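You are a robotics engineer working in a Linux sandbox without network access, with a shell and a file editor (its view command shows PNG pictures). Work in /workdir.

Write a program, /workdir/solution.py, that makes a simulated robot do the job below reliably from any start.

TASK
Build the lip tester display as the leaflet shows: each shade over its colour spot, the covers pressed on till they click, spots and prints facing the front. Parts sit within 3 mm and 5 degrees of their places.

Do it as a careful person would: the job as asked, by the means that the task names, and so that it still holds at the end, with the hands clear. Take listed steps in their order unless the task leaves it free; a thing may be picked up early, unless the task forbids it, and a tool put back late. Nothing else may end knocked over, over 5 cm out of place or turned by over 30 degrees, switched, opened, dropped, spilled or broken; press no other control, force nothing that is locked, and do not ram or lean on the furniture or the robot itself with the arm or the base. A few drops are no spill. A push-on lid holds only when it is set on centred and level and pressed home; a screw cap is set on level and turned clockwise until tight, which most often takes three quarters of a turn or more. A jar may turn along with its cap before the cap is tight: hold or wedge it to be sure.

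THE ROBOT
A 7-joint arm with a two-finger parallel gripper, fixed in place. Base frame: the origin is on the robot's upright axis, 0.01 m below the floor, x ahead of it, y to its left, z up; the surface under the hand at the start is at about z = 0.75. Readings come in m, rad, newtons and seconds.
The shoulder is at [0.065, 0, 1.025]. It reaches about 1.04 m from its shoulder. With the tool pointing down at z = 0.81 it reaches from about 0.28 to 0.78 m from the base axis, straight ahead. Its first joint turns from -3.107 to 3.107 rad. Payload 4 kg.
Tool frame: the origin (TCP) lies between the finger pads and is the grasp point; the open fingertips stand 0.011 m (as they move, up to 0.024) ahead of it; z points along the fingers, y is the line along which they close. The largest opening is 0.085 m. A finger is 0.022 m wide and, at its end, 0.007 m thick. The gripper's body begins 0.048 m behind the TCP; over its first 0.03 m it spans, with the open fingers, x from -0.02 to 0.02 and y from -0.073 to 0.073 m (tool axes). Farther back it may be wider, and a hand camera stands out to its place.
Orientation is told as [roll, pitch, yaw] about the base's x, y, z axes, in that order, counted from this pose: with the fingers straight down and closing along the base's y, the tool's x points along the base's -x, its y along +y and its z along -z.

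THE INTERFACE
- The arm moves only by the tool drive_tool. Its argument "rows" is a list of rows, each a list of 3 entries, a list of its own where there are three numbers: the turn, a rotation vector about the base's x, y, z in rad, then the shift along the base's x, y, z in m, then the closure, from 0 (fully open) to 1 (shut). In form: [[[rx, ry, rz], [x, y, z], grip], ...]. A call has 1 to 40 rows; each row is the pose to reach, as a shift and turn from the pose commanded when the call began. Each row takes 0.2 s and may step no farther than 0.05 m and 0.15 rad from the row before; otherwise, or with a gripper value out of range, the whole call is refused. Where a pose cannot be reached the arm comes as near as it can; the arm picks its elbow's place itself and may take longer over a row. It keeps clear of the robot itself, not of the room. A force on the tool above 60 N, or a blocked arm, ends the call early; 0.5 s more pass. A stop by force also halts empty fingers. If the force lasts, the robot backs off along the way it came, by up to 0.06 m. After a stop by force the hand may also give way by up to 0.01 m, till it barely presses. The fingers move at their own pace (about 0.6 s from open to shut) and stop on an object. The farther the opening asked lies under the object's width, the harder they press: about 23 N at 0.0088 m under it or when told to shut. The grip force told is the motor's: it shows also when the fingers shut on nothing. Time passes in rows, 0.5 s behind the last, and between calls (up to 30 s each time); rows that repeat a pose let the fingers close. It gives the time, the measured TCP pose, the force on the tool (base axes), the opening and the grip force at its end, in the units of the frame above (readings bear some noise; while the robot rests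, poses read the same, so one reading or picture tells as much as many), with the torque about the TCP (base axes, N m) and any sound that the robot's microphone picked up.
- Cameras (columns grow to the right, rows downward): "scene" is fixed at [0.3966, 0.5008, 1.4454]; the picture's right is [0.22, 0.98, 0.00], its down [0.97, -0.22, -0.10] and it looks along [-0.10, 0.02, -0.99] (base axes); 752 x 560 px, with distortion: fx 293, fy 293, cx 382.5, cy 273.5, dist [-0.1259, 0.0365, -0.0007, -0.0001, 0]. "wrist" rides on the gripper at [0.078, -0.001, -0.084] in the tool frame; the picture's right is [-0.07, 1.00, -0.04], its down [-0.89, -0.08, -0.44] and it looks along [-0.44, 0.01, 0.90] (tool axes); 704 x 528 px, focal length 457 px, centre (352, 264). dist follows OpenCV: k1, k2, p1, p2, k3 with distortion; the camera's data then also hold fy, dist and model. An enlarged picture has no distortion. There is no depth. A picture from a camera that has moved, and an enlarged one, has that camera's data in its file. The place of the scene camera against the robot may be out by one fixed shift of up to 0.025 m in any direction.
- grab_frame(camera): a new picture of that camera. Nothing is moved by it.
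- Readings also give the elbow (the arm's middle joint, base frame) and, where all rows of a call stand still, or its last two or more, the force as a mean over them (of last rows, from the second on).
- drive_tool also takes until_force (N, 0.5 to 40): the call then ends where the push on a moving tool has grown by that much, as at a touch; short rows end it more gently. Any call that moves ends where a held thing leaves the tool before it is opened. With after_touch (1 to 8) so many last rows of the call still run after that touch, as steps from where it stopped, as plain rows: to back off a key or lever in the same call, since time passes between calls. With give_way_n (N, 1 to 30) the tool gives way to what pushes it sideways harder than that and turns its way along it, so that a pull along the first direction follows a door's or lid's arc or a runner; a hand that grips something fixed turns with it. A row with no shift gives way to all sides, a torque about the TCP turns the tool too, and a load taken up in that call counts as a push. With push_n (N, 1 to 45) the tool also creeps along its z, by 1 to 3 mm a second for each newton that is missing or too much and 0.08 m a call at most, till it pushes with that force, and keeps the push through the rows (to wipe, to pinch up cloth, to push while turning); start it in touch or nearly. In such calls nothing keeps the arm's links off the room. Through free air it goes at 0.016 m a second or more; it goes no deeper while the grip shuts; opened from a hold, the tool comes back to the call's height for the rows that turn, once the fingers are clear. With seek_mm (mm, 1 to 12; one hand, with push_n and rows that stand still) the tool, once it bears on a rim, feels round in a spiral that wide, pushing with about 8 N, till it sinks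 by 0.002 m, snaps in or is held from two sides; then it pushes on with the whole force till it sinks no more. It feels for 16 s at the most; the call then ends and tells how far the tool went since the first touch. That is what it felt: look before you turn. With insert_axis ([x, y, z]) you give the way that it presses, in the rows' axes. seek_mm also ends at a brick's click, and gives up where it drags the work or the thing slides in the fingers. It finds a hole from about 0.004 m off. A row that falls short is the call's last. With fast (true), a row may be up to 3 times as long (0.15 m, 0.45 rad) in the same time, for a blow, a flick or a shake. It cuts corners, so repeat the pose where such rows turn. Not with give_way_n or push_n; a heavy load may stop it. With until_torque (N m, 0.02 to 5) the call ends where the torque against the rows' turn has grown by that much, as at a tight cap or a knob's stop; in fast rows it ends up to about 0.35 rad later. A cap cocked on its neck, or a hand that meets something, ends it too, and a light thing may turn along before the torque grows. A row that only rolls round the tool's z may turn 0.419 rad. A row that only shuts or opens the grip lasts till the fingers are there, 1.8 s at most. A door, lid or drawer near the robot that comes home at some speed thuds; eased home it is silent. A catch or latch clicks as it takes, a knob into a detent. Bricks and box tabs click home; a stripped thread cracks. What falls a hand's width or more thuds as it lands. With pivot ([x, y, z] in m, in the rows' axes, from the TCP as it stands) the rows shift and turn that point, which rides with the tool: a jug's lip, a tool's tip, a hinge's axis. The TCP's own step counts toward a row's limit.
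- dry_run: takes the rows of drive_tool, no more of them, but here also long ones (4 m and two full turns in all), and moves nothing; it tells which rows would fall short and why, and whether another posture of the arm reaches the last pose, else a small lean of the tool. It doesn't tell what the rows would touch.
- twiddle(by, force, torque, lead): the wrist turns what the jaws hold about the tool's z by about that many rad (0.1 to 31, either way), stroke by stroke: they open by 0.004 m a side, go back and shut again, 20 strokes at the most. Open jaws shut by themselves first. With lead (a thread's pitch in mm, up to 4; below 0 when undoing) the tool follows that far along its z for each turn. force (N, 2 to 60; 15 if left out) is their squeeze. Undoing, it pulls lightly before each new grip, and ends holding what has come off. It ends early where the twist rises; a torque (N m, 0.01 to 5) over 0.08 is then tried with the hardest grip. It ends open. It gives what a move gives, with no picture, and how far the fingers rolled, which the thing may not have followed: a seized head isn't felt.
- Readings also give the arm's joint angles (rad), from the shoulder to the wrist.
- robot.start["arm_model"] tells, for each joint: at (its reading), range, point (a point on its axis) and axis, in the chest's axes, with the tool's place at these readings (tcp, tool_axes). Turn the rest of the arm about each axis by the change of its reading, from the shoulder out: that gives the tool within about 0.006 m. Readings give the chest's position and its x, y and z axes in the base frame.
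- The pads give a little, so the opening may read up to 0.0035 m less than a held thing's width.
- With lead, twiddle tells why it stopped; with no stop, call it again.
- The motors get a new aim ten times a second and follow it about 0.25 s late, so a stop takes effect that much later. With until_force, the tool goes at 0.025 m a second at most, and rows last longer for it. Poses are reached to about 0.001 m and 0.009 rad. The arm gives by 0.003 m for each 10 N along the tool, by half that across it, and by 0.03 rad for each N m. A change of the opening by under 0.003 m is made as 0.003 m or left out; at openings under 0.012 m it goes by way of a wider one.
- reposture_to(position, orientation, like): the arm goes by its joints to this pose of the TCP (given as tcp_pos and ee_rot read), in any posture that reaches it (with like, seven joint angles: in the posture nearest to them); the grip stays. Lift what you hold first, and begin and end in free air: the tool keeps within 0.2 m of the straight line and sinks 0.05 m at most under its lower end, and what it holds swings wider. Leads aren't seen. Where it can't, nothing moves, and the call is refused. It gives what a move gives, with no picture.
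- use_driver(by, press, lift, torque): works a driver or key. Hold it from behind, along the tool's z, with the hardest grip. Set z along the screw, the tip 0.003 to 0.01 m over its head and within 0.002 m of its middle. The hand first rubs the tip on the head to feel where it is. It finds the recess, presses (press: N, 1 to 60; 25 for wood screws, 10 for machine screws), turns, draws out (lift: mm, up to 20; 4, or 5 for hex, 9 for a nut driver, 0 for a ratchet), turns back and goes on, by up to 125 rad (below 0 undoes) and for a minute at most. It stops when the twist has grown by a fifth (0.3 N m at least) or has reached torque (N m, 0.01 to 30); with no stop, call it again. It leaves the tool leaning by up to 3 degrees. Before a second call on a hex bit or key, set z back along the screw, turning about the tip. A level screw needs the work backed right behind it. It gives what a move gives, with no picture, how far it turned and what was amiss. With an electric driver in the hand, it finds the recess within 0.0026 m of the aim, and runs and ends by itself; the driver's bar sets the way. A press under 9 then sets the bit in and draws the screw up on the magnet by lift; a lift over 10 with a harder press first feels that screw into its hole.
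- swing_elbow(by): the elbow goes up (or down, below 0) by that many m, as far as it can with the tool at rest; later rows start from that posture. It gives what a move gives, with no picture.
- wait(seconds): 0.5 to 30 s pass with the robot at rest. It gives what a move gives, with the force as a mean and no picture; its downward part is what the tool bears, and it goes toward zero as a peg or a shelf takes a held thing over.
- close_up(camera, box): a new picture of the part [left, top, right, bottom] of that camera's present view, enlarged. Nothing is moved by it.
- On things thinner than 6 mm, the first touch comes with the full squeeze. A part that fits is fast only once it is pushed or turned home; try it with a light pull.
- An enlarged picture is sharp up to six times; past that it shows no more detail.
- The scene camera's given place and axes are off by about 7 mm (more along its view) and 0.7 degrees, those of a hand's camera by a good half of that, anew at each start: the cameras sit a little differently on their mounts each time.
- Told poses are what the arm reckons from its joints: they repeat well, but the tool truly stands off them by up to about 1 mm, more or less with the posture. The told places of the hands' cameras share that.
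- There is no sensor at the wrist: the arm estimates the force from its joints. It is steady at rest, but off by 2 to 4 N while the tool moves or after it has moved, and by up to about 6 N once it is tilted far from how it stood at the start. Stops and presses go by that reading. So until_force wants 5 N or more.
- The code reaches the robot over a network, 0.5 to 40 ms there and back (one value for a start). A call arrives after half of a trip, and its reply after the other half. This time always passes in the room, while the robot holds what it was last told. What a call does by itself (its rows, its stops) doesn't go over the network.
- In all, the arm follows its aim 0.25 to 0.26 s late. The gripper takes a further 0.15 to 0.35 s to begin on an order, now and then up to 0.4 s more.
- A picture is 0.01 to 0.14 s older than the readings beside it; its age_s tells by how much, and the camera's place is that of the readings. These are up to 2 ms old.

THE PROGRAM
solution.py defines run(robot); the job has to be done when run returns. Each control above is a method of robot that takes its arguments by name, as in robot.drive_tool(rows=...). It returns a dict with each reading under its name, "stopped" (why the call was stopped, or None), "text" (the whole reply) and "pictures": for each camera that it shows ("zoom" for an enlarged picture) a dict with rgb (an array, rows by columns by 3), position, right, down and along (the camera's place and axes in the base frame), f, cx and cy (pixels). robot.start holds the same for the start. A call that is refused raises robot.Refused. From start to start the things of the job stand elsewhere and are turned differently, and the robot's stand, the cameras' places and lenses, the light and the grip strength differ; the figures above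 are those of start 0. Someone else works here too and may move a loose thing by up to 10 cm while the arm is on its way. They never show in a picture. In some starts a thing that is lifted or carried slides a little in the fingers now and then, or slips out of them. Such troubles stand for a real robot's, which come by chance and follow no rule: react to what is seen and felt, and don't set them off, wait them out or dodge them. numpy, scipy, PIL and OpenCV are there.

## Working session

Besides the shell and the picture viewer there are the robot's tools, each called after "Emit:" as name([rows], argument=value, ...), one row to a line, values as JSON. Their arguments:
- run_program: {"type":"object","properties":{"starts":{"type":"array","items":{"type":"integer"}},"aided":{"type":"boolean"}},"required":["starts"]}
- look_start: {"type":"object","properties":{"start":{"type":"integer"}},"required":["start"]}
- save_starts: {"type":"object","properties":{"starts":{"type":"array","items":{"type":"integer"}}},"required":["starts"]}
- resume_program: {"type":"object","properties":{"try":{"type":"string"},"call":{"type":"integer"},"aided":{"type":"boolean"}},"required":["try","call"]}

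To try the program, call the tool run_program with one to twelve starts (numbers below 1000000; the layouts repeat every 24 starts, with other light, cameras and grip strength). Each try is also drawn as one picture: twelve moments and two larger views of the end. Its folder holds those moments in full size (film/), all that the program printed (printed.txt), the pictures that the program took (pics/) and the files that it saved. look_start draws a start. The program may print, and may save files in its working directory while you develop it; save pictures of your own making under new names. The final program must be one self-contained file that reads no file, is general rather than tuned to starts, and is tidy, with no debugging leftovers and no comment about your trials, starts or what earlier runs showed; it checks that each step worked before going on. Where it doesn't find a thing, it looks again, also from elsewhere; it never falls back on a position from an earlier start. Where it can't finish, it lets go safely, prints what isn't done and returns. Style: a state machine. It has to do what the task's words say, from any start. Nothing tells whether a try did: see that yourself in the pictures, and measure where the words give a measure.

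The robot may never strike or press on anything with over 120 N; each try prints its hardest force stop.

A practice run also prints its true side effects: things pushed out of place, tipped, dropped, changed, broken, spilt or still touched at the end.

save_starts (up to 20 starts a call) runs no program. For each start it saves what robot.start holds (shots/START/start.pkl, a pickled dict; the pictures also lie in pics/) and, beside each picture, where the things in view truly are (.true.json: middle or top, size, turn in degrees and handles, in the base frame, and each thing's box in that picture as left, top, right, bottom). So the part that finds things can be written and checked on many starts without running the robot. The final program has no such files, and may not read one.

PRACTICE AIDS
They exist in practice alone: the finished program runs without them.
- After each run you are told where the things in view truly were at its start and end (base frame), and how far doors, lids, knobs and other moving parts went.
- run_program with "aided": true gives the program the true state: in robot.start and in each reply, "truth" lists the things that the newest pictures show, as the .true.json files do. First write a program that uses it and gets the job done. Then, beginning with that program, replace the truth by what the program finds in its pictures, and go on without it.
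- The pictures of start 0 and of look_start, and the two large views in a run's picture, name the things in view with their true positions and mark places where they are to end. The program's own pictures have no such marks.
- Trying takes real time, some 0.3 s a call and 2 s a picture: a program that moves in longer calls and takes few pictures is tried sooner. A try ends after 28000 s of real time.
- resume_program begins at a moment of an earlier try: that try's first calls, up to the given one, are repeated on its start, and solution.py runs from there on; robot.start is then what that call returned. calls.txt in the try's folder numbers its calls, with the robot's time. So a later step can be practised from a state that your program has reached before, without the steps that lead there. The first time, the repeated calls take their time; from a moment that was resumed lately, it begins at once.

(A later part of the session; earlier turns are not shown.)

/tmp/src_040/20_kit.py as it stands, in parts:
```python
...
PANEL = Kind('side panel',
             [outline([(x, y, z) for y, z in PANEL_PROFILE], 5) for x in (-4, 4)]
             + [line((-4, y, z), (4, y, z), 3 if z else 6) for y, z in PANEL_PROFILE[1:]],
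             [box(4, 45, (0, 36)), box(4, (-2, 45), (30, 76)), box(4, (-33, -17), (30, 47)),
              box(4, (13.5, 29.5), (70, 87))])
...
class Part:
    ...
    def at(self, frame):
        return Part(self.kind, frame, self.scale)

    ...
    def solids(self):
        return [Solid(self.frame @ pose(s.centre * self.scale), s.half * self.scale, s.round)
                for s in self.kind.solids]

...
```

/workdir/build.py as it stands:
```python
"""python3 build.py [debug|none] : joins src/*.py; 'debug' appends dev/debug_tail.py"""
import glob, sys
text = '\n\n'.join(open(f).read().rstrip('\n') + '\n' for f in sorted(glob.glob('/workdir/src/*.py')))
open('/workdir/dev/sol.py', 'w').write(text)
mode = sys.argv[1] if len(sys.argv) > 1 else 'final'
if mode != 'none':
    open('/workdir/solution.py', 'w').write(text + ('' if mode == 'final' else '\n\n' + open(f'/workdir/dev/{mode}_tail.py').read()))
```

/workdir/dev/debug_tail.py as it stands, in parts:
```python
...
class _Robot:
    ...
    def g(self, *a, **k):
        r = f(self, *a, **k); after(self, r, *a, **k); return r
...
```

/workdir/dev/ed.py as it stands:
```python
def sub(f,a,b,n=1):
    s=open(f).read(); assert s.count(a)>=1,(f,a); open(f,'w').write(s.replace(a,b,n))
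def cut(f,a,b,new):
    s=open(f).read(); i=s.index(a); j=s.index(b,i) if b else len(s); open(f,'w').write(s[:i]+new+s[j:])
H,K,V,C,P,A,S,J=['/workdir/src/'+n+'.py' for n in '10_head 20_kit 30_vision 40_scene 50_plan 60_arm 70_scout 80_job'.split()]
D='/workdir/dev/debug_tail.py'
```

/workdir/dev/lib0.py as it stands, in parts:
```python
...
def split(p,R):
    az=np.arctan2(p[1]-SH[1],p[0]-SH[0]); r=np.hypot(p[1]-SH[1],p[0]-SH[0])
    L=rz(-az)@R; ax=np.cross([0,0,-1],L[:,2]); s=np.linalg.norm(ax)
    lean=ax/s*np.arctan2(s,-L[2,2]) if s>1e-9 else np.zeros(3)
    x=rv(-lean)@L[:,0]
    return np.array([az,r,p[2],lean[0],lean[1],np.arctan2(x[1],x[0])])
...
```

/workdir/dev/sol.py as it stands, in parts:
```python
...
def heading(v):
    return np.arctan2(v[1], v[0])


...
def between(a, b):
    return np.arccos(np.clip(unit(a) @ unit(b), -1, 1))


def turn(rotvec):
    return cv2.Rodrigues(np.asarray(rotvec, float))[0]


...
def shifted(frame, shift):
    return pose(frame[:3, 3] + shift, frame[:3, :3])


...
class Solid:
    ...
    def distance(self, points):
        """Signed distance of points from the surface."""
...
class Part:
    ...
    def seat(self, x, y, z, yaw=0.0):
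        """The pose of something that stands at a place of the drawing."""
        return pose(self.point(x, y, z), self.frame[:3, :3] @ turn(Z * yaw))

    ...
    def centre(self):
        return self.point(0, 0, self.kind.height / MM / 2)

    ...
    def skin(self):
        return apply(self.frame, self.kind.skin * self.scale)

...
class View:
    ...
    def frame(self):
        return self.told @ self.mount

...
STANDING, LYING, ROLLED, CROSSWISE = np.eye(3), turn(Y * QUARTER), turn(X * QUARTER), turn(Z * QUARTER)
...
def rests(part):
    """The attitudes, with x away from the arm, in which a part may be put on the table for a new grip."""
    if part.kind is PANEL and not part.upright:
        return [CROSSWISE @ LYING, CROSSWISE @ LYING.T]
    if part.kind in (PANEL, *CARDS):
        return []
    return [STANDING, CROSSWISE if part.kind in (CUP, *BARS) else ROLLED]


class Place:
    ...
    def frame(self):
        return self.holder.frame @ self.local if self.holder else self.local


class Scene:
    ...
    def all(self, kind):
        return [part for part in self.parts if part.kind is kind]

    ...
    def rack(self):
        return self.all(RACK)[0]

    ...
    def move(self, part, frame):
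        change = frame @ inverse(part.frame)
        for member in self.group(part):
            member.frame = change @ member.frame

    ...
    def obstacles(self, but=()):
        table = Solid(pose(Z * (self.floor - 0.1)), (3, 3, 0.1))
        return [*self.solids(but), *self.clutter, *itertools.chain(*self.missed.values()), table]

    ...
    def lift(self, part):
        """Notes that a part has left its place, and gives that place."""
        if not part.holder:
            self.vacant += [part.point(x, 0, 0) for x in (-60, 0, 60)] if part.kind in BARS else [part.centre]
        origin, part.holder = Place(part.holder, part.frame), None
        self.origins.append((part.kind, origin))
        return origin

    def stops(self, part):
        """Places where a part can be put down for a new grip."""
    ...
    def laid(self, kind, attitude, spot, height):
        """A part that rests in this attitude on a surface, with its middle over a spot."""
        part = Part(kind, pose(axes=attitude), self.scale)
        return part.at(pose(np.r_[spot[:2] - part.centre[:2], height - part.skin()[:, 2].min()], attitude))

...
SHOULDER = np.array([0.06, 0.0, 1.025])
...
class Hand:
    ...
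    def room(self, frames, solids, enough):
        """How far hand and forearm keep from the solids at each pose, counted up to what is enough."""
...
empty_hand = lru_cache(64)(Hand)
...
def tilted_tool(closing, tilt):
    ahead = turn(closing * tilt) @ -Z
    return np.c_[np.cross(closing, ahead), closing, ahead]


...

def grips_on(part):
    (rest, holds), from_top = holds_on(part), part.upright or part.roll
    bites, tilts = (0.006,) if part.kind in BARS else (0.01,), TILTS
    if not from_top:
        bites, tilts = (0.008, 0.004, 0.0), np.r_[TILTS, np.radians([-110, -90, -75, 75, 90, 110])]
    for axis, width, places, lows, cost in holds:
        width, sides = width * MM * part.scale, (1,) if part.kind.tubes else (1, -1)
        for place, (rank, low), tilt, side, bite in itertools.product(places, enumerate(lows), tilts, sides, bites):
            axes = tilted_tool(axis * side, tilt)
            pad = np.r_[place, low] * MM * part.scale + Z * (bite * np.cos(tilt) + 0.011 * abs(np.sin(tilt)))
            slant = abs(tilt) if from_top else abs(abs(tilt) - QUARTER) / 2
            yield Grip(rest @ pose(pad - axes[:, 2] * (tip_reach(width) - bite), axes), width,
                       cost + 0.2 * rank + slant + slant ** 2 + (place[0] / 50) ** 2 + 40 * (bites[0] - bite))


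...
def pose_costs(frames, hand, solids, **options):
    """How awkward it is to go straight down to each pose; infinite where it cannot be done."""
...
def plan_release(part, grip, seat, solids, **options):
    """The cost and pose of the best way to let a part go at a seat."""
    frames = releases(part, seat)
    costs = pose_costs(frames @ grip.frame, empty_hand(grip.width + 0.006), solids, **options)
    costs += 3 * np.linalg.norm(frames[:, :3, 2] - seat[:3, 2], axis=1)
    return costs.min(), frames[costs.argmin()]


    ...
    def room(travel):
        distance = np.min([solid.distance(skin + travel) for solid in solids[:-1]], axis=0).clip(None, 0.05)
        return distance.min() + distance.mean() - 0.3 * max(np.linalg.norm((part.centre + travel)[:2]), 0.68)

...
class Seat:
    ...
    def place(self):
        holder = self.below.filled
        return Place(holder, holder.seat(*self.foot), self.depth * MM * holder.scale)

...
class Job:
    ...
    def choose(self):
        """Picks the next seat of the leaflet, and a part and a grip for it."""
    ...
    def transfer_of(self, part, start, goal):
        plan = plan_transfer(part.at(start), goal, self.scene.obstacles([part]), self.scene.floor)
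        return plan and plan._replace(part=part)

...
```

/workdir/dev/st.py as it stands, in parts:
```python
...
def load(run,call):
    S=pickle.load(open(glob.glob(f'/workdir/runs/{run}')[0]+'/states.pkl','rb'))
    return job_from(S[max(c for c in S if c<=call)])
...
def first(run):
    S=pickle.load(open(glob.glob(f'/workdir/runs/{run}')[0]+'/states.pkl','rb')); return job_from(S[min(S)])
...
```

```bash
cd /workdir/dev && export OMP_NUM_THREADS=1 && cat > /tmp/t.py <<'E'
from st import *
j=load('043_start54',199); j.jostled=False; j.scout=None
sc=j.scene
p=[p for p in sc.all(PANEL) if not p.upright][0]
st=sc.stops(p); so=sc.obstacles([p])
G=list(grips_on(p))
def name(g): return (int(g.width*1e3), int(round(np.degrees(np.arctan2(g.frame[0,2],-g.frame[2,2])))), int(np.sign(g.frame[1,1])))
for rest in (LYING,LYING.T):
  for yaw in (0,90,180,270):
    spot=np.array([.42,.1,0]); f=sc.laid(PANEL,turn(Z*(heading(spot-SHOULDER)+np.radians(yaw)))@rest,spot,sc.floor).frame
    ok={name(g) for g in G if np.isfinite(pose_costs((f@g.frame)[None],empty_hand(g.width+.006),so)).any() and empty_hand(g.width+.006).room((f@g.frame)[None],p.at(f).solids(),.003)[0]>.001}
    print(round(f[2,0]),yaw,sorted(ok))
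for s in st[:-1]:
    ok={name(g) for g in G if g.width>.03 and np.isfinite(plan_release(p,g,s.frame,so)[0])}
    print(s.holder.kind.name, s.frame[:2,0],sorted(x[1:] for x in ok if abs(x[1])>=40))
E
PYTHONPATH=$PYTHONPATH:. python3 /tmp/t.py; cat ../src/20_kit.py
```

```text
-1 0 [(47, 75, -1), (47, 90, -1)]
-1 90 [(47, 75, -1), (47, 75, 1), (47, 90, -1), (47, 90, 1), (47, 110, -1), (47, 110, 1)]
-1 180 [(47, 90, 1), (47, 110, 1)]
-1 270 [(47, 75, -1), (47, 75, 1), (47, 90, -1), (47, 90, 1), (47, 110, -1), (47, 110, 1)]
1 0 [(47, -110, -1), (47, -90, -1)]
1 90 [(47, -110, -1), (47, -110, 1), (47, -90, -1), (47, -90, 1), (47, -75, -1), (47, -75, 1)]
1 180 [(47, -90, 1), (47, -75, 1)]
1 270 []
display base [-1.    -0.013] [(-40, -1), (-40, 1)]
display base [1.    0.013] [(40, -1), (40, 1), (48, -1), (48, 1)]
panel rack [0.806 0.591] [(40, -1), (40, 1), (48, -1), (48, 1)]
panel rack [-0.806 -0.591] [(-40, -1), (-40, 1)]
panel rack [0.806 0.591] [(40, -1), (40, 1), (48, -1), (48, 1)]
panel rack [-0.806 -0.591] [(-48, -1), (-48, 1), (-40, -1), (-40, 1)]
# ---------------------------------------------------------------- the kit
# Each part has its origin in the middle of its foot, z up and its front toward -y.
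# Edges are rows of a point and the edge's direction there.

def line(a, b, count):
    a, b = np.array(a, float), np.array(b, float)
    share = (np.arange(count)[:, None] + 1) / (count + 1)
    return np.hstack([(a + share * (b - a)) * MM, np.tile(unit(b - a), (count, 1))])


def outline(corners, step):
    pairs = zip(corners, corners[1:])
    return np.vstack([line(a, b, max(1, round(np.linalg.norm(np.subtract(a, b)) / step))) for a, b in pairs])


def rectangle(width, depth, z, step, x=0.0, y=0.0):
    signs = [(-1, -1), (1, -1), (1, 1), (-1, 1), (-1, -1)]
    return outline([(x + i * width / 2, y + j * depth / 2, z) for i, j in signs], step)


def circle(radius, z, count, x=0.0, y=0.0):
    angle = np.arange(count) * 2 * np.pi / count
    cos, sin = np.cos(angle), np.sin(angle)
    return np.c_[(x + radius * cos) * MM, (y + radius * sin) * MM, np.full(count, z * MM), -sin, cos, 0 * angle]


def card_edges(width, thickness, height, step):
    corners = [(-width / 2, height), (-width / 2, 0), (width / 2, 0), (width / 2, height)]
    faces = [outline([(x, y, z) for x, z in corners], height / 8) for y in (-thickness / 2, thickness / 2)]
    ends = [line((x, -thickness / 2, z), (x, thickness / 2, z), 2) for x, z in corners]
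    return [rectangle(width, thickness, height, step)] + faces + ends


class Kind:
    """The drawing of one kind of thing. Tubes are (radius, low, high) of round parts and give their silhouettes."""

    def __init__(self, name, edges, solids, tubes=()):
        self.name, self.edges, self.solids, self.tubes = name, np.vstack(edges), solids, tubes
        self.height = max(s.centre[2] + s.half[2] for s in solids)
        self.skin = np.vstack([s.surface(0.006 if s.radius < 0.07 else 0.01) for s in solids])


POCKETS = (-60, -20, 20, 60)
TRAY_POCKETS = (-63, -21, 21, 63)
PANEL_PROFILE = [(-45, 0), (-45, 36), (-33, 36), (-33, 46), (-17, 46), (-17, 36), (-2, 36), (-2, 76), (13.5, 76),
                 (13.5, 86), (29.5, 86), (29.5, 76), (45, 76), (45, 0), (-45, 0)]

BASE = Kind('display base',
            [rectangle(230, 154, 24, 6), rectangle(9.6, 92, 24, 12, 95, 10), rectangle(9.6, 92, 24, 12, -95, 10),
             rectangle(164, 7.5, 24, 16, 0, 67), rectangle(123.5, 6.7, 24, 16, -40, -61.5),
             circle(15.2, 24, 20, 62, -55)],
            [box(115, 77, (0, 24))])
PANEL = Kind('side panel',
             [outline([(x, y, z) for y, z in PANEL_PROFILE], 5) for x in (-4, 4)]
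             + [line((-4, y, z), (4, y, z), 3 if z else 6) for y, z in PANEL_PROFILE[1:]],
             [box(4, 45, (0, 36)), box(4, (-2, 45), (30, 76)), box(4, (-33, -17), (30, 47)),
              box(4, (13.5, 29.5), (70, 87))])
LIPSTICK_BAR, GLOSS_BAR = (
    Kind(name,
         [rectangle(216, 38, 18, 6), rectangle(216, 38, 0, 12)]
         + [rectangle(9.1 + chamfer, 17.2 + chamfer, z, 5, x) for x in (-95, 95) for chamfer, z in ((0, 18), (3, 0))]
         + [line((x, y, 0), (x, y, 18), 4) for x in (-108, 108) for y in (-19, 19)]
         + [circle(radius + chamfer, z, 12, x) for x in POCKETS for chamfer, z in ((0, 17.4), (1.7, 18))],
         [box(108, 19, (0, 18))])
    for name, radius in (('lipstick bar', 10.9), ('gloss bar', 9.4)))
HEADER = Kind('header card', card_edges(160, 5, 200, 8), [box(80, 2.5, (0, 200))])
STRIP = Kind('price strip', card_edges(120, 4, 38, 6), [box(60, 2, (0, 38))])
LIPSTICK = Kind('lipstick',
                [circle(10.2, 0.5, 24), circle(10.4, 28, 24), circle(7, 48, 16), circle(2, 67, 4)],
                [rod(10.5, 0, 28), rod(7, 27, 48), rod(5.7, 47, 60), rod(2.5, 59, 67)],
                [(10.5, 0, 28), (7, 28, 48), (5.7, 48, 58)])
GLOSS = Kind('lip gloss', [circle(9, 0.5, 24), circle(9, 52, 16), circle(9, 81.3, 24)], [rod(9, 0, 81.5)],
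             [(9, 0, 82)])
COVER = Kind('cover', [circle(10.4, 0, 32), circle(10.5, 42, 16), circle(10.5, 45.3, 24)], [rod(10.5, 0, 45.5)],
             [(10.4, 0, 45)])
CUP = Kind('wand cup', [circle(13.7, 0.5, 28), circle(13.9, 49.7, 24), circle(11, 50, 20)],
           [rod(14, 0, 50), rod(9, 49, 63)], [(14, 0, 50)])
RACK_TOP = rectangle(190, 150, 26, 6, 0, 1.5)
RACK = Kind('panel rack',
            [RACK_TOP, rectangle(121.6, 5.2, 25.4, 12, 0, -56.5), rectangle(161.6, 6.2, 25.4, 12, 0, 56.5)]
            + [rectangle(91.6, 9.3, 25.4, 8, 0, y) for y in (-19.4, 19.4)],
            [box(95, (-73.5, 76.5), (0, 26))])
FULL_RACK = Kind('full rack', [RACK_TOP, rectangle(120, 4, 43, 10, 0, -56.5), rectangle(160, 5, 205, 10, 0, 56.5)],
                 RACK.solids)
TRAY = Kind('tester tray', [rectangle(173, 172, 14, 8)] + [circle(11.4, 14, 12, x, 2.5) for x in TRAY_POCKETS],
            [box(86.5, 86, (0, 14))])
BARS, CARDS = (LIPSTICK_BAR, GLOSS_BAR), (HEADER, STRIP)
BLOCKS = (*BARS, STRIP)
STOCK = {PANEL: 2, LIPSTICK_BAR: 1, GLOSS_BAR: 1, HEADER: 1, STRIP: 1, CUP: 1, GLOSS: 4, LIPSTICK: 4, COVER: 4}
BASE_SLOTS = ((PANEL, (-95, 10, 8)), (PANEL, (95, 10, 8)), (CUP, (62, -55, 8)), (STRIP, (-40, -61.5, 8)),
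              (HEADER, (0, 67, 8)))
RACK_SLOTS = ((STRIP, -56.5, 0.0), (PANEL, -19.4, np.pi / 2), (PANEL, 19.4, np.pi / 2), (HEADER, 56.5, 0.0))


class Part:
    """A thing on the table and where it is believed to be."""

    def __init__(self, kind, frame, scale):
        self.kind, self.frame, self.scale = kind, frame, scale
        self.match = 0.0
        self.known = kind in (CUP, COVER)
        self.colour = None
        self.holder = None
        self.views = []

    def at(self, frame):
        return Part(self.kind, frame, self.scale)

    def point(self, *place):
        """Where a place of the drawing is."""
        return apply(self.frame, np.array(place, float) * MM * self.scale)

    def seat(self, x, y, z, yaw=0.0):
        """The pose of something that stands at a place of the drawing."""
        return pose(self.point(x, y, z), self.frame[:3, :3] @ turn(Z * yaw))

    @property
    def centre(self):
        return self.point(0, 0, self.kind.height / MM / 2)

    @property
    def axis(self):
        return self.frame[:3, 2]

    @property
    def upright(self):
        return self.axis[2] > 0.9

    @property
    def roll(self):
        """If a bar or the strip lies on a wrong face, the turn about its length from its z to what is up."""
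        x, y, z = self.frame[2, :3]
        rolls = self.kind in BLOCKS and abs(x) < 0.7
        return rolls * round(np.arctan2(-y, z) / QUARTER) * QUARTER

    def solids(self):
        return [Solid(self.frame @ pose(s.centre * self.scale), s.half * self.scale, s.round)
                for s in self.kind.solids]

    def skin(self):
        return apply(self.frame, self.kind.skin * self.scale)

    def edges(self, eye):
        """Edge points and directions in the part's own frame, with the silhouettes that this eye sees."""
        edges = [self.kind.edges]
        eye = apply(inverse(self.frame), eye) / self.scale
        for radius, low, high in self.kind.tubes:
            ratio = radius * MM / max(np.hypot(eye[0], eye[1]), 1e-9)
            if ratio < 0.3:
                for side in (-1, 1):
                    rim = level(heading(eye) + side * np.arccos(ratio)) * radius
                    edges.append(line(rim + Z * low, rim + Z * high, round((high - low) / 5)))
        edges = np.vstack(edges)
        return edges[:, :3], edges[:, 3:]


# ---------------------------------------------------------------- the hand

OPEN = 0.085


def tip_reach(gap):
    """How far the fingertips stand ahead of the TCP at this opening."""
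    return np.sqrt(0.057 ** 2 - (gap / 2 - 0.006) ** 2) - 0.0327


def link(a, b, width):
    """A bar of the finger's linkage between two joints (y, z)."""
    a, b = np.r_[0, a] * MM, np.r_[0, b] * MM
    along = unit(b - a)
    return box(width, 6.5, (-4, np.linalg.norm(b - a) / MM + 4)).moved(pose(a, np.c_[X, np.cross(along, X), along]))


def finger_solids(gap):
    g, t = gap / 2 / MM, tip_reach(gap) / MM
    root, inner, outer = np.array([(13.2, -77.5), (g + 7.5, t - 44.5), (g + 25.5, t - 51)])
    knuckle = [np.interp(g, (0, 13.5, 42.5), places) for places in ((55.5, 59.5, 64), (-63.7, -70, -87.6))]
    finger = [box(11, (g, g + 7.5), (t - 37.5, t)), box(7.5, (g + 7, g + 13.3), (t - 40, t - 7)),
              link(inner, outer, 14), link(inner, (2 * inner + root) / 3, 14), link((3 * inner + 2 * root) / 5, root, 19.5),
              link(outer, knuckle, 14), link(knuckle, (35, -87), 7)]
    return [solid.moved(pose(axes=turn(Z * angle))) for solid in finger for angle in (0, np.pi)]


HAND_BODY = [box(15, 24, (-64, -49)), box(20, 43, (-100, -64)), box(30, 36, (-100, -78)), rod(41, -340, -96),
             box((60, 102), 22, (-135, -88)), box((38, 70), 10, (-142, -115)), box((38, 86), 47, (-180, -145)),
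             box((-56, -28), 20, (-130, -86))]
```

```bash
cd /workdir/dev && export OMP_NUM_THREADS=1 && cat > /tmp/e.py <<'E'
from ed import *
sub(P,"""def grips_on(part):
    (rest""",'''def grips_on(part):
    """The ways to hold a part. A fallen panel is so thin that tilted fingers take it with their tips' corners."""
    (rest''')
sub(P,"""            axes = tilted_tool(axis * side, tilt)
            pad =""","""            axes, shallowness = tilted_tool(axis * side, tilt), 40 * (bites[0] - bite)
            if part.kind is PANEL and not from_top and abs(tilt) > 0.5:
                bite -= 0.011 / abs(np.tan(tilt))
            pad =""")
sub(P,"+ 40 * (bites[0] - bite))","+ shallowness)")
E
PYTHONPATH=$PYTHONPATH:. python3 /tmp/e.py && python3 ../build.py none && PYTHONPATH=$PYTHONPATH:. python3 /tmp/t.py | head -8; cat > /tmp/t2.py <<'E'
from st import *
j=load('043_start54',199); j.jostled=False; j.scout=None
sc=j.scene
for i in range(4):
    t=time.time(); r=j.choose(); print(r.__name__, time.time()-t)
    if r!=j.approach: break
    T=j.transfer; print(T.part.kind.name,'cost %.1f'%T.cost,'tilt %.0f'%np.degrees(between(T.grip.frame[:3,2],-Z)),j.parking,j.place.holder and j.place.holder.kind.name,j.place.frame[:3,3])
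    sc.lift(T.part); T.part.frame=j.place.frame; T.part.holder=j.place.holder
    for s in j.seats: s.part=None if s.part is T.part else s.part
    if not j.parking: j.seat.part=T.part
E
PYTHONPATH=$PYTHONPATH:. python3 /tmp/t2.py
```

```text
-1 0 [(47, 75, -1), (47, 90, -1)]
-1 90 [(47, 48, 1), (47, 56, -1), (47, 56, 1), (47, 64, -1), (47, 64, 1), (47, 75, -1), (47, 75, 1), (47, 90, -1), (47, 90, 1), (47, 110, -1), (47, 110, 1)]
-1 180 [(47, 90, 1), (47, 110, 1)]
-1 270 [(47, 40, 1), (47, 48, -1), (47, 48, 1), (47, 56, -1), (47, 56, 1), (47, 64, -1), (47, 64, 1), (47, 75, -1), (47, 75, 1), (47, 90, -1), (47, 90, 1), (47, 110, -1), (47, 110, 1)]
1 0 [(47, -110, -1), (47, -90, -1)]
1 90 [(47, -110, -1), (47, -110, 1), (47, -90, -1), (47, -90, 1), (47, -75, -1), (47, -75, 1), (47, -64, -1), (47, -64, 1), (47, -56, -1), (47, -56, 1), (47, -48, -1), (47, -48, 1)]
1 180 [(47, -90, 1), (47, -75, 1)]
1 270 []
drag 1.0766592025756836
```

```bash
cd /workdir/dev && cat sw.py; cat ../src/60_arm.py ../src/70_scout.py
```

```text
"""swatches: spot colour (top) over the colour of the tube seated there"""
from st import *
import os
rows=[]
for d in sys.argv[1:]:
    if not os.path.exists(d+'/states.pkl'): continue
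    S=pickle.load(open(d+'/states.pkl','rb')); s=max(S.values(),key=lambda s:sum(x is not None for x in s['seats'])); j=job_from(s)
    im=np.full((70,560,3),255,np.uint8); cv2.putText(im,d.split('/')[-1].replace('start',''),(2,35),0,.5,(0,0,0)); k=0
    for seat in j.seats:
        if seat.spot is not None:
            x=110+k*52+(k//4)*20; k+=1
            if seat.part and seat.part.colour is not None: im[2:32,x:x+48]=seat.below.part.colour[seat.spot][::-1]; im[32:62,x:x+48]=seat.part.colour[::-1]
    rows.append(im)
if len(rows)%2: rows.append(rows[0]*0+255)
cv2.imwrite('/tmp/p.png',np.vstack([np.hstack(rows[i:i+2]) for i in range(0,len(rows),2)]))
# ---------------------------------------------------------------- the arm

class Arm:
    """Moves the tool. Rows are reckoned from the measured pose, so a short move takes up what a long one missed."""

    def __init__(self, robot):
        self.robot, self.opening, self.sounds = robot, OPEN, []
        self.note(robot.start)

    def note(self, reply):
        self.frame = pose(reply['tcp_pos'], Rotation.from_euler('xyz', reply['ee_rot']).as_matrix() @ DOWN)
        self.gap, self.force, self.joints = reply['finger_gap'], reply['contact_force'], reply['joint angles']
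        stop = reply.get('stopped') or ''
        self.dropped, self.bumped = 'left the tool' in stop, 'its limit' in stop or 'something outside' in stop
        if reply.get('heard'):
            self.sounds.append(str(reply['heard']))
        return reply

    def drive(self, frames, **options):
        """Runs through the poses and tells whether it got to the last."""
        closure = float(np.clip(1 - self.opening / OPEN, 0, 1))
        for first in range(0, len(frames), 40):
            rows = [[rotvec_of(frame @ inverse(self.frame)).tolist(), (frame - self.frame)[:3, 3].tolist(), closure]
                    for frame in frames[first:first + 40]]
            reply = self.note(self.robot.drive_tool(rows=rows, **options))
            if reply['stopped'] or 'out of reach' in reply['text']:
                return False
        return True

    def follow(self, way, pace):
        frames = rows_along(way, pace)
        return self.drive([*frames, frames[-1]])

    def line_to(self, goal, step, **options):
        start = self.frame
        count = int(max(np.divide(apart(start, goal), (step, 0.04)))) + 1
        shift, rotvec = (goal - start)[:3, 3], rotvec_of(goal @ inverse(start))
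        return self.drive([shifted(turned(start, rotvec * share, start[:3, 3]), shift * share)
                           for share in np.arange(1, count + 1) / count], **options)

    def shift(self, by, step, **options):
        return self.line_to(shifted(self.frame, by), step, **options)

    def open_to(self, gap):
        self.opening = gap
        self.drive([self.frame])

    def rest(self, seconds):
        self.note(self.robot.wait(seconds=seconds))

    def seek(self):
        self.drive([self.frame] * 2, push_n=10, seek_mm=4, insert_axis=[0, 0, -1])

    def raise_elbow(self):
        if abs(self.joints[2]) > 0.9:
            with suppress(self.robot.Refused):
                self.note(self.robot.swing_elbow(by=0.3))

    def unwind(self):
        """Takes up the plain posture, elbow up, high over the table."""
        bearing = float(np.clip(stances_of(self.frame[None])[0, 0], 0, 1.2))
        home = frames_of(np.array([[bearing, 0.45, 0.385, 0, 0, 0]]))[0]
        angles = Rotation.from_matrix(home[:3, :3] @ DOWN).as_euler('xyz')
        self.note(self.robot.reposture_to(position=home[:3, 3].tolist(), orientation=angles.tolist(),
                                          like=[bearing, 0.33, 0, 1.3, 0, 1.5, 0]))
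# ---------------------------------------------------------------- looking about

TABLE_HEIGHT = 0.745
FEW_EDGES = 30
WORK_AREA = (-0.25, -0.45), (1.0, 1.0)
SIDES = np.array([Z] + [level(bearing) * np.sin(tilt) + Z * np.cos(tilt)
                        for tilt in (0.25, 0.45, 0.65, 0.85) for bearing in np.radians(np.arange(0, 360, 24))])


class Scout:
    """Carries the wrist camera about and keeps the scene up to date."""

    def __init__(self, arm):
        self.arm, self.scene, self.mount, self.held, self.held_gap = arm, None, np.eye(4), None, 0.0
        self.lens = View(arm.robot.grab_frame(camera='wrist')['pictures']['wrist'], self.mount)
        self.camera = inverse(arm.frame) @ self.lens.told
        self.views, self.at_first = [], []

    def hand(self):
        held = self.held.at(inverse(self.arm.frame) @ self.held.frame).solids() if self.held else ()
        return Hand(max(self.arm.gap, self.arm.opening), held)

    def way_to(self, goal):
        if self.scene is None:
            return route(self.arm.frame, goal, self.hand(), [], TABLE_HEIGHT)
        return route(self.arm.frame, goal, self.hand(), self.scene.obstacles([self.held]), self.scene.floor)

    def moving(self, move, *arguments, **options):
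        """Makes a move of the arm; what is held goes along."""
        start = self.arm.frame
        arrived = move(*arguments, **options)
        if self.held:
            self.held.frame = self.arm.frame @ inverse(start) @ self.held.frame
            if self.arm.dropped or self.arm.gap < 0.6 * self.held_gap:
                part, self.held = self.held, None
                self.scene.forget(part)
                raise Trouble(f'the {part.kind.name} slipped out of the fingers')
        return arrived

    def travel(self, goal):
        """Moves through free air."""
        for attempt in range(3):
            way = self.way_to(goal)
            if way is None:
                raise Trouble('there is no free way')
            arrived = self.moving(self.arm.follow, way, 0.8 if self.held or attempt else 1.0)
            if self.arm.bumped:
                raise Bump('the hand met something on its way')
            self.moving(self.arm.raise_elbow)
            if arrived:
                return
            if attempt and not self.held:
                self.arm.unwind()
        raise Trouble('the arm does not get there')

    def snap(self, points=None):
        """A picture from where the hand is, enlarged about the points if any are given."""
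        if points is None:
            picture = self.arm.robot.grab_frame(camera='wrist')['pictures']['wrist']
        else:
            self.lens.told = self.arm.frame @ self.camera
            pixels, size = self.lens.project(points), self.lens.size
            half = size * np.clip(((np.ptp(pixels, axis=0) + 90) / size).max(), 0.4, 1) / 2
            middle = np.clip((pixels.min(0) + pixels.max(0)) / 2, half, size - half)
            corners = np.r_[middle - half, middle + half].round(2).tolist()
            picture = self.arm.robot.close_up(camera='wrist', box=corners)['pictures']['zoom']
        return View(picture, self.mount, [solid.moved(self.arm.frame) for solid in finger_solids(self.arm.gap)])

    def aimed(self, eye, target, twist, leeway):
        """The tool pose that puts the camera at the eye, aimed at the target within a leeway that spares the arm."""
        outward = level(heading(target - SHOULDER) + twist)
        along = unit(target - eye)
        relief = swing(along, -Z - 0.2 * outward)
        along = turn(relief * min(1, leeway / (np.linalg.norm(relief) + 1e-9))) @ along
        down = unit(np.cross(along, np.cross(outward, Z)))
        return pose(eye, np.c_[np.cross(down, along), down, along]) @ inverse(self.camera)

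    def look_at(self, points, earlier=(), slant=0.5, facing=None, but=(), headroom=0.1, twist=0.0, near=0.24):
        """Takes a picture of the points from a new side, about this slant off the vertical. None if it cannot."""
        target, few = points.mean(0), points[::len(points) // 30 + 1]
        nearest = max(near, 2.3 * np.linalg.norm(points - target, axis=1).max())
        merits = -np.abs(np.arccos(SIDES[:, 2]) - slant)
        if earlier:
            known = unit([view.eye - target for view in earlier])
            merits += 2 * np.minimum(np.arccos(np.clip(SIDES @ known.T, -1, 1)).min(1), 0.7)
        if facing is not None:
            merits += np.where(SIDES @ facing > 0.3, 2 * SIDES @ facing, -np.inf)
        variants = (0, 0.2), (0.08, 0.2), (0.17, 0.2), (0.04, 0.0)
        frames = np.array([self.aimed(target + side * (nearest + extra), target, twist, leeway)
                           for extra, leeway in variants for side in SIDES])
        merits = np.concatenate([merits - 2 * extra for extra, _ in variants]) - strain(frames)
        merits -= 0.5 * np.linalg.norm((frames - self.arm.frame)[:, :3, 3], axis=1)
        merits[frames[:, 2, 3] < self.scene.floor + headroom] = -np.inf
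        past_fingers = in_sight(np.vstack([apply(frame, few) for frame in inverse(frames)]), self.camera[:3, 3],
                                [(finger_solids(self.arm.opening), 0.002)]).reshape(len(frames), -1)
        hiding = [(self.scene.solids(but) + self.scene.clutter, 0.002)]
        for index in np.nonzero(np.isfinite(merits))[0]:
            eye = (frames[index] @ self.camera)[:3, 3]
            merits[index] += 4 * (in_sight(few, eye, hiding) & past_fingers[index]).mean()
        hand, solids = self.hand(), self.scene.obstacles()
        for index in np.argsort(-merits)[:min(80, np.isfinite(merits).sum())]:
            if hand.room(frames[[index]], solids, 0.03)[0] >= 0.03 and self.way_to(frames[index]):
                self.travel(frames[index])
                return self.snap(points)
        return None

    def look_round(self, points, slants, **options):
        views = []
        for slant in slants:
            views += filter(None, [self.look_at(points, views, slant, **options)])
        return views

    def look_over(self, place, radius, slants):
        """Pictures of a patch of the table."""
        ring = [np.r_[place[:2], self.scene.floor + 0.03] + radius * level(angle) for angle in np.arange(12) * np.pi / 6]
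        return self.look_round(np.array(ring), slants)

    def sweep(self, radius, height, pitch, bearings):
        """Pictures from an arc about the shoulder, looking down and by the pitch outward."""
        views = []
        for outward in map(level, np.radians(bearings)):
            eye, right = np.r_[SHOULDER[:2], TABLE_HEIGHT + height] + radius * outward, np.cross(outward, Z)
            self.travel(pose(eye, turn(right * pitch) @ np.c_[right, -outward, -Z]) @ inverse(self.camera))
            views.append(self.snap())
        return views

    def survey(self, offset):
        """Pictures of the whole table from high above, this many degrees off the usual places."""
        return (self.sweep(0.46, 0.455, 0.0, np.array([80, 50, 20, -10, -35]) - offset)
                + self.sweep(0.72, 0.455, 0.0, np.arange(-25, 90, 22) - offset))

    # ---- checking what is known

    def refit(self, part, views, slack=0.003):
        """A copy of the part fitted to the views."""
        solids = self.scene.solids([part])
        if between(part.axis, Z) > 0.08 and len(views) > 1:
            return fit_lying(part, views, solids)
        return fit_standing(part, views, solids, slack)

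    def glance(self, part, least, slack=0.002, sure=0.0):
        """The part's pose, corrected by a picture from where the hand is. None if that shows it is not there."""
        views = [self.snap()]
        if edge_count(part, views, self.scene.solids([part])) < FEW_EDGES:
            return part.frame
        seen = self.refit(part, views, slack)
        return None if seen.match < least else seen.frame if seen.match > sure else part.frame

    def mid_slot(self, frame):
        """The pose of a strip in the rack, set upright in the middle of its slot: drawn out askew, it would wedge."""
        rack = self.scene.rack.at(self.glance(self.scene.rack, 0.0, 0.003, sure=0.7))
        local = inverse(rack.frame) @ frame
        middle = rack.seat(local[0, 3] / MM / rack.scale, RACK_SLOTS[0][1], 5, np.pi * (local[0, 0] < 0))
        return middle if np.less(apart(middle, frame), (0.004, 0.2)).all() else frame

    def inspect(self, part):
        """Looks closely at a part and corrects its place. False if the pictures show that it is not there."""
        views = self.look_round(part.skin(), (0.55, 0.55) if part.upright else (0.5, 0.5, 0.3),
                                but=self.scene.group(part))
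        fitted, solids = self.refit(part, views, 0.004), self.scene.solids([part])
        if fitted.match < 0.75 and part.upright and len(views) > 1:
            askew = fit_askew(part, views, solids)
            fitted = askew if askew.match > max(0.7, fitted.match + 0.12) else fitted
        hidden = edge_count(fitted, views, solids) < FEW_EDGES
        part.match, part.views = 0.0 if hidden else fitted.match, [] if part.known else views
        if part.match > FOUND:
            self.scene.move(part, fitted.frame)
        return part.match > FOUND or hidden

    def read_faces(self, part, reading):
        """Looks at a part's front and back in turn, the nearer one first. Gives its pose for each, and the reading."""
        sides, half = [part.at(part.frame), turned_over(part, Z)], part.kind.solids[0].half / MM
        for side in sorted(sides, key=lambda s: s.frame[:3, 1] @ (SHOULDER - s.centre)):
            points = np.array([side.point(*half * (x, -1, z)) for x in np.linspace(-0.85, 0.85, 7) for z in (1.1, 2)])
            views = []
            for _ in range(2):
                views += filter(None, [self.look_at(points, views, 0.8, -side.frame[:3, 1], [part])])
                result = reading(side, views + part.views, self.scene.solids([part]))
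                if result is not None:
                    yield side.frame, result
                    break

    def read_shade(self, tube):
        """The colour of a tube's body. A shiny gloss shows it best from low down."""
        views = tube.views
        if tube.kind is GLOSS and tube.upright:
            body = np.array([tube.point(*level(z) * 9 + Z * z) for z in range(25, 50)])
            low_views = self.look_round(body, (0.85,), but=[tube])
            views = low_views if self.refit(tube, low_views, 0.002).match > 0.4 else views
        return side_colour(tube, views, self.scene.solids([tube]), *(28, 49) if tube.kind is GLOSS else (6, 24))

    def study(self, part):
        """Finds out which way round a part stands, and its shade or those of its spots."""
        about = pose(axes=turn(Z * np.pi))
        if part.kind in (LIPSTICK, GLOSS):
            part.colour = self.read_shade(part)
            part.known = part.colour is not None
        elif part.kind in (PANEL, TRAY):
            sides = [fit(part.at(frame), part.views, resting(part, 0.001), self.scene.solids([part]), 0.002)
                     for frame in (part.frame, part.frame @ about)]
            part.frame = best_of(sides).frame
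            part.known = abs(sides[0].match - sides[1].match) > 0.1
        elif part.kind in BARS:
            for frame, spots in self.read_faces(part, spot_colours):
                part.frame, part.colour, part.known = frame if spots else frame @ about, spots or None, True
                if spots:
                    break
        elif part.kind in CARDS:
            for frame, printed in self.read_faces(part, printed_poses):
                if printed or part.upright:
                    part.frame, part.known = printed[0] if printed else frame @ about, True
                    break
        part.views = []

    def study_new(self):
        """Studies what has just been found, now that it is known what may hide it."""
        for part in self.scene.parts:
            if part.views and not part.known:
                self.study(part)
            part.views = []

    # ---- finding things

    def find_base(self):
        """Finds the base, and by it the table's height, the size of the kit and how the camera sits."""
        chart, yaws = Chart(self.views, *WORK_AREA, 0.004), np.radians(np.arange(0, 360, 3))
        base = best_of(chart.search(Part(BASE, pose(Z * TABLE_HEIGHT), scale), yaws, 1)[0]
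                       for scale in (0.94, 0.98, 1.02, 1.06))
        ways, self.scene = resting(base, 0.01, 0.01), Scene(base)
        views = self.views + self.look_round(base.skin(), (0.0, 0.65, 0.65, 0.65), but=[base], headroom=0.27)
        mount = np.eye(4)
        for reach in (0.016, 0.016, 0.012, 0.003):
            trials = []
            for yaw in (0, np.pi):
                self.mount[:] = mount
                side = fit(base.at(base.seat(0, 0, 0, yaw)), views, ways, reach=reach, sizing=0.03, mounting=1)
                trials.append((side, self.mount.copy()))
            base, mount = max(trials, key=lambda trial: trial[0].match)
        self.mount[:] = mount if base.match >= 0.65 else np.eye(4)
        if base.match < 0.65:
            raise Trouble('the display base was not found')
        self.scene, self.views = Scene(base), views

    def calibrate(self):
        """Refines the camera's mount with near pictures of the base, taken with the hand turned this way and that."""
        scene, base, views = self.scene, self.scene.base, list(self.views)
        for twist, share in ((-1.5, 1.0), (-1.5, 0.3), (0.0, 0.3), (1.5, 0.3), (1.5, 1.0)):
            points = base.centre + share * (base.skin() - base.centre)
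            views += self.look_round(points, (0.3,), but=[base], twist=twist, near=0.17)
        for reach in (0.004, 0.002):
            fit(base, views, resting(base, 0.01, 0.01), scene.solids([base]), reach, sizing=0.03, mounting=1)
        for part in scene.parts[1:]:
            part.frame, part.scale = shifted(part.frame, Z * (base.frame[2, 3] - scene.floor)), base.scale
        scene.floor, scene.scale = base.frame[2, 3], base.scale

    def find_large(self):
        """Finds the rack with what stands in it, the tray and the bars."""
        scene, chart = self.scene, Chart(self.views, *WORK_AREA, 0.004)
        for guess in scene.standing(FULL_RACK, chart, 4):
            extent = np.vstack([guess.skin(), guess.skin() + Z * 0.15])
            views = self.look_round(extent, (0.5, 0.6), headroom=0.27)
            near = Chart(self.views + views, guess.centre - 0.2, guess.centre + 0.2, 0.003)
            found = scene.standing(FULL_RACK, near, 3)
            if found and found[0].match > 0.68:
                break
        else:
            raise Trouble('the rack was not found')
        rack = scene.add(Part(RACK, found[0].frame, scene.scale))
        for kind, y, yaw in RACK_SLOTS:
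            scene.add(Part(kind, rack.seat(0, y, 5, yaw), scene.scale), rack).views = near.views
        self.views = near.views
        if not scene.adopt(scene.standing(TRAY, chart, 3), 1):
            raise Trouble('the tray was not found')
        bars = scene.adopt(scene.standing(LIPSTICK_BAR, chart, 3)
                           + scene.standing(GLOSS_BAR, chart, 3), 2)
        self.find_cartons(self.views)
        self.calibrate()
        for part in [rack, *scene.all(TRAY), *bars]:
            self.inspect(part)
        marks = np.array([whiteness(bar, scene.solids([bar])) for bar in bars])
        for bar, mark in zip(bars, marks):
            bar.kind = LIPSTICK_BAR if mark > marks.sum() - mark else GLOSS_BAR
        self.study_new()

    def find_leaflets(self, views):
        floor = self.scene.floor
        self.scene.clutter = list(filter(None, (board_through(heap, floor) for heap in heaps_in(views, (), floor))))

    def find_cartons(self, views):
        scene = self.scene
        heaps = heaps_in(views, scene.solids() + scene.leaflets, scene.floor)
        scene.clutter = scene.leaflets + list(filter(None, (carton_under(heap, scene.floor) for heap in heaps)))

    def find(self, kind, views, low, high, sure=0.72):
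        """Searches the views for missing things of a kind, and looks closely at each that seems to be one."""
        scene, chart = self.scene, Chart(views, low, high, 0.002 if kind.tubes else 0.003, self.scene.leaflets)
        count = 100 if kind is LIPSTICK else 20 if kind.tubes else 5
        for search in (partial(scene.standing, count=count), scene.tumbled):
            refuted = []
            for part in search(kind, chart) if scene.lacks(kind) else ():
                if not scene.lacks(kind) or len(refuted) == 3:
                    break
                likely = part.match > sure - 0.34 and all(np.linalg.norm(part.centre - p) > 0.008 for p in refuted)
                if likely and not scene.taken(part, scene.solids()) and not self.confirm(part, sure):
                    refuted.append(part.centre)

    def mistaken(self, part):
        """Whether this is the other bar, or a thing that lay here while all parts of its kind stood elsewhere."""
        scene = self.scene
        if part.kind in BARS and sum(other.kind in BARS for other in scene.parts) == 1:
            return (whiteness(part, scene.solids([part])) > 0) != (part.kind is LIPSTICK_BAR)
        elsewhere = [other for other in self.at_first
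                     if other.kind is part.kind and np.linalg.norm(other.centre - part.centre) > 0.02]
        solids = [solid for other in self.at_first for solid in other.solids()]
        return (len(elsewhere) == STOCK[part.kind]
                and agreement(part, visible_edges(part, self.views, solids)) > 0.55 * part.match)

    def confirm(self, part, sure):
        """Adds a missing part to the scene if a close look bears out that it is there."""
        scene = self.scene
        if scene.lacks(part.kind):
            self.inspect(scene.add(part, part.holder or scene.holder_of(part)))
            others = scene.solids([part, part.holder] if part.upright else [part])
            if part.match > sure and not (self.mistaken(part) or scene.taken(part, others)):
                scene.missed.pop(part.kind, None)
            else:
                scene.forget(part)
        return part in scene.parts

    def follow(self, holder, views):
        """Finds the base, the rack or the tray again near where it was."""
        scene = self.scene
        chart = Chart(views, holder.centre - 0.3, holder.centre + 0.3, 0.003)
        guesses = [holder] + chart.search(holder.at(pose(Z * scene.floor, holder.frame[:3, :3])), np.radians(np.arange(-60, 61, 2)), 3)
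        trials = []
        for frame in [guess.frame for guess in guesses]:
            scene.move(holder, frame)
            trials.append(self.refit(holder, views, 0.006))
        best = best_of(trials)
        scene.move(holder, (best if best.match > max(FOUND, trials[0].match + 0.05) else trials[0]).frame)

    def review(self, views):
        """Holds what is known against new pictures: follows holders that moved and forgets parts that are gone."""
        scene = self.scene
        shown = [part for part in scene.parts
                 if any(view.frames(part.skin()).mean() > 0.7 for view in views)]
        for part in shown:
            if part.kind not in STOCK:
                self.follow(part, views)
        bearing = [part.holder for part in scene.parts]
        if any(part.kind in BARS and part.holder is scene.base for part in scene.parts):
            bearing += scene.all(PANEL)
        for part in shown:
            if part.kind in STOCK and part not in bearing and visible_edges(part, views, scene.solids([part])):
                if self.refit(part, views).match < FOUND and not self.inspect(part):
                    scene.miss(part)
```

```bash
cd /workdir/dev && export OMP_NUM_THREADS=1 && cat > /tmp/e.py <<'E'
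from ed import *
sub(C,"""        return [CROSSWISE @ LYING, CROSSWISE @ LYING.T]
""","""        return [way @ (LYING if part.frame[2, 0] < 0 else LYING.T) for way in (CROSSWISE, CROSSWISE.T)]
""")
E
PYTHONPATH=$PYTHONPATH:. python3 /tmp/e.py && python3 ../build.py none && PYTHONPATH=$PYTHONPATH:. python3 /tmp/t2.py; cat > t41.py <<'E'
"""planner only: a flat panel at random free places"""
from st import *
import os,io,contextlib
rng=np.random.default_rng(int(sys.argv[1])); out=Counter()
runs=[d.split('/')[-2] for d in sorted(glob.glob('/workdir/runs/03[5-9]*/states.pkl'))]
for run in runs[int(sys.argv[1])::2]:
  for rep in range(2):
    j=first(run); j.jostled=False; j.scout=None; sc=j.scene
    P=sc.all(PANEL); p=P[0]; p.holder=None
    if rep: s=max(j.steps[0],key=lambda s:np.linalg.norm(s.place.frame[:2,3])); P[1].frame=s.place.frame; P[1].holder=sc.base; s.part=P[1]
    for _ in range(500):
        spot=sc.base.centre+rng.random()*(sc.rack.centre-sc.base.centre)+rng.normal(size=3)*.1
        onb=sc.base.solids()[0].distance(np.r_[spot[:2],sc.floor+.012])<-.011
        q=sc.laid(PANEL,turn(Z*rng.random()*7)@[LYING,LYING.T][rng.integers(2)],spot,sc.floor+onb*.0241*sc.scale)
        if min(s.distance(q.skin()).min() for s in sc.obstacles([p])[:-1])>0: break
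    p.frame=q.frame; p.holder=sc.base if onb else None; seq=[]; t=time.time()
    for i in range(9):
        if all(s.part for s in j.steps[0]): seq.append('OK'); break
        with contextlib.redirect_stdout(io.StringIO()): r=j.choose()
        if r==j.drag: seq.append('drag'); sc.move(j.stroke.part,shifted(j.stroke.part.frame,j.stroke.travel)); continue
        if r!=j.approach: seq.append(r.__name__); break
        T=j.transfer; seq.append('%s%.0f'%('seat' if not j.parking else j.place.holder.kind.name[-4:] if j.place.holder else 'table',np.degrees(between(T.grip.frame[:3,2],-Z))))
        sc.lift(T.part); T.part.frame=j.place.frame; T.part.holder=j.place.holder
        for s in j.seats: s.part=None if s.part is T.part else s.part
        if not j.parking: j.seat.part=T.part
    out[seq[-1]]+=1; print(run,'base'*int(onb),q.centre[:2],seq,'%.0fs'%(time.time()-t),flush=True)
print(out)
E
(timeout 500 python3 t41.py 0 > /tmp/a.txt 2>&1 & timeout 500 python3 t41.py 1 > /tmp/b.txt 2>&1; wait); cut -c5- /tmp/a.txt | tail -32; tail -1 /tmp/b.txt
```

```text
drag 1.159726858139038
start98  [0.205 0.381] ['OK'] 0s
start98  [0.548 0.519] ['OK'] 0s
start98 base [0.384 0.41 ] ['OK'] 0s
start98  [0.14  0.673] ['OK'] 0s
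start110 base [0.303 0.532] ['seat24', 'seat48', 'OK'] 0s
start110  [-0.01   0.378] ['table110', 'seat48', 'OK'] 2s
start113  [0.492 0.521] ['seat24', 'drag', 'search'] 5s
start113  [0.124 0.518] ['search'] 2s
start117 base [0.357 0.617] ['seat32', 'base32', 'seat0', 'OK'] 2s
start117 base [0.239 0.486] ['seat32', 'OK'] 0s
ter({'OK': 8, 'search': 2})
Counter({'OK': 5, 'search': 5})
```

```bash
cd /workdir/dev && export OMP_NUM_THREADS=1 && ls ../runs/*/states.pkl | wc -l; ls ../runs/*/states.pkl | cut -d/ -f3 | cut -c1-3 | uniq -c | tr '\n' ' '; cat > /tmp/t.py <<'E'
from st import *
j=load('043_start54',199); j.jostled=False; j.scout=None
sc=j.scene
p=[p for p in sc.all(PANEL) if not p.upright][0]
st=sc.stops(p)
for s in st: print(s.holder and s.holder.kind.name, s.frame[:3,3], bool(j.transfer_of(p,p.frame,s.frame)), [int(bool(j.transfer_of(p,s.frame,x.frame))) for x in st[:6]])
for spot in ([.505,.022,0],[.3,.3,0],[.4,.17,0],[.42,.1,0],[.68,.36,0],[.25,.4,0]):
    for yaw in (45,60,75,90,105,120,-45,-60,-75,-90,-105,-120):
        f=sc.laid(PANEL,turn(Z*(heading(spot-SHOULDER)+np.radians(yaw)))@LYING,np.array(spot),sc.floor).frame
        r=[int(bool(j.transfer_of(p,f,x.frame))) for x in st[:6]]
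        if any(r): print(spot,yaw,int(bool(j.transfer_of(p,p.frame,f))),r)
E
PYTHONPATH=$PYTHONPATH:. python3 /tmp/t.py
```

```text
70
      6 020       7 021       1 024       1 025       1 026       6 027       1 028       7 029       1 030       7 031       7 032       7 034       1 036       1 037       1 038       7 039       1 041       1 042       6 043 display base [0.592 0.328 0.757] False [1, 1, 0, 1, 0, 1]
display base [0.592 0.328 0.757] False [1, 1, 1, 0, 1, 0]
panel rack [0.581 0.58  0.755] False [0, 1, 1, 0, 1, 0]
panel rack [0.581 0.58  0.755] False [1, 0, 0, 1, 0, 1]
panel rack [0.612 0.603 0.755] False [0, 1, 1, 0, 1, 0]
panel rack [0.612 0.603 0.755] False [1, 0, 0, 1, 0, 1]
None [0.505 0.022 0.753] True [0, 0, 0, 0, 0, 0]
[0.505, 0.022, 0] 60 1 [0, 1, 0, 0, 1, 0]
[0.505, 0.022, 0] 105 1 [0, 1, 0, 0, 1, 0]
[0.505, 0.022, 0] 120 1 [0, 1, 1, 0, 1, 0]
[0.505, 0.022, 0] -75 0 [0, 1, 1, 0, 1, 0]
[0.505, 0.022, 0] -90 1 [0, 1, 1, 0, 1, 0]
[0.505, 0.022, 0] -105 1 [0, 1, 1, 0, 1, 0]
[0.505, 0.022, 0] -120 1 [0, 1, 1, 0, 1, 0]
[0.3, 0.3, 0] 45 1 [0, 1, 1, 0, 1, 0]
[0.3, 0.3, 0] 60 1 [0, 1, 1, 0, 1, 0]
[0.3, 0.3, 0] 75 1 [0, 1, 1, 0, 1, 0]
[0.3, 0.3, 0] 90 1 [0, 1, 1, 0, 1, 0]
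[0.3, 0.3, 0] 105 1 [0, 1, 1, 0, 1, 0]
[0.3, 0.3, 0] 120 1 [0, 1, 1, 0, 1, 0]
[0.4, 0.17, 0] 90 1 [0, 1, 0, 0, 1, 0]
[0.4, 0.17, 0] 105 1 [0, 1, 1, 0, 1, 0]
[0.4, 0.17, 0] 120 1 [0, 1, 1, 0, 1, 0]
[0.4, 0.17, 0] -120 1 [0, 1, 1, 0, 1, 0]
[0.42, 0.1, 0] 75 1 [0, 1, 1, 0, 1, 0]
[0.42, 0.1, 0] 90 1 [0, 1, 1, 0, 1, 0]
[0.42, 0.1, 0] 105 1 [0, 1, 1, 0, 1, 0]
[0.42, 0.1, 0] 120 1 [0, 1, 1, 0, 1, 0]
[0.42, 0.1, 0] -60 1 [0, 1, 1, 0, 1, 0]
[0.42, 0.1, 0] -90 1 [0, 1, 1, 0, 1, 0]
[0.42, 0.1, 0] -105 1 [0, 1, 1, 0, 1, 0]
[0.42, 0.1, 0] -120 1 [0, 1, 1, 0, 1, 0]
[0.68, 0.36, 0] 120 1 [0, 1, 1, 0, 1, 0]
[0.25, 0.4, 0] 45 1 [0, 1, 1, 0, 1, 0]
[0.25, 0.4, 0] 60 1 [0, 1, 1, 0, 1, 0]
[0.25, 0.4, 0] 75 1 [0, 1, 1, 0, 1, 0]
[0.25, 0.4, 0] 90 1 [0, 1, 1, 0, 1, 0]
[0.25, 0.4, 0] 105 1 [0, 1, 1, 0, 1, 0]
[0.25, 0.4, 0] 120 1 [0, 1, 1, 0, 1, 0]
[0.25, 0.4, 0] -45 1 [0, 1, 1, 0, 1, 0]
[0.25, 0.4, 0] -60 1 [0, 1, 1, 0, 1, 0]
[0.25, 0.4, 0] -75 1 [0, 1, 1, 0, 1, 0]
[0.25, 0.4, 0] -90 1 [0, 1, 0, 0, 1, 0]
[0.25, 0.4, 0] -120 1 [0, 1, 1, 0, 1, 0]
```

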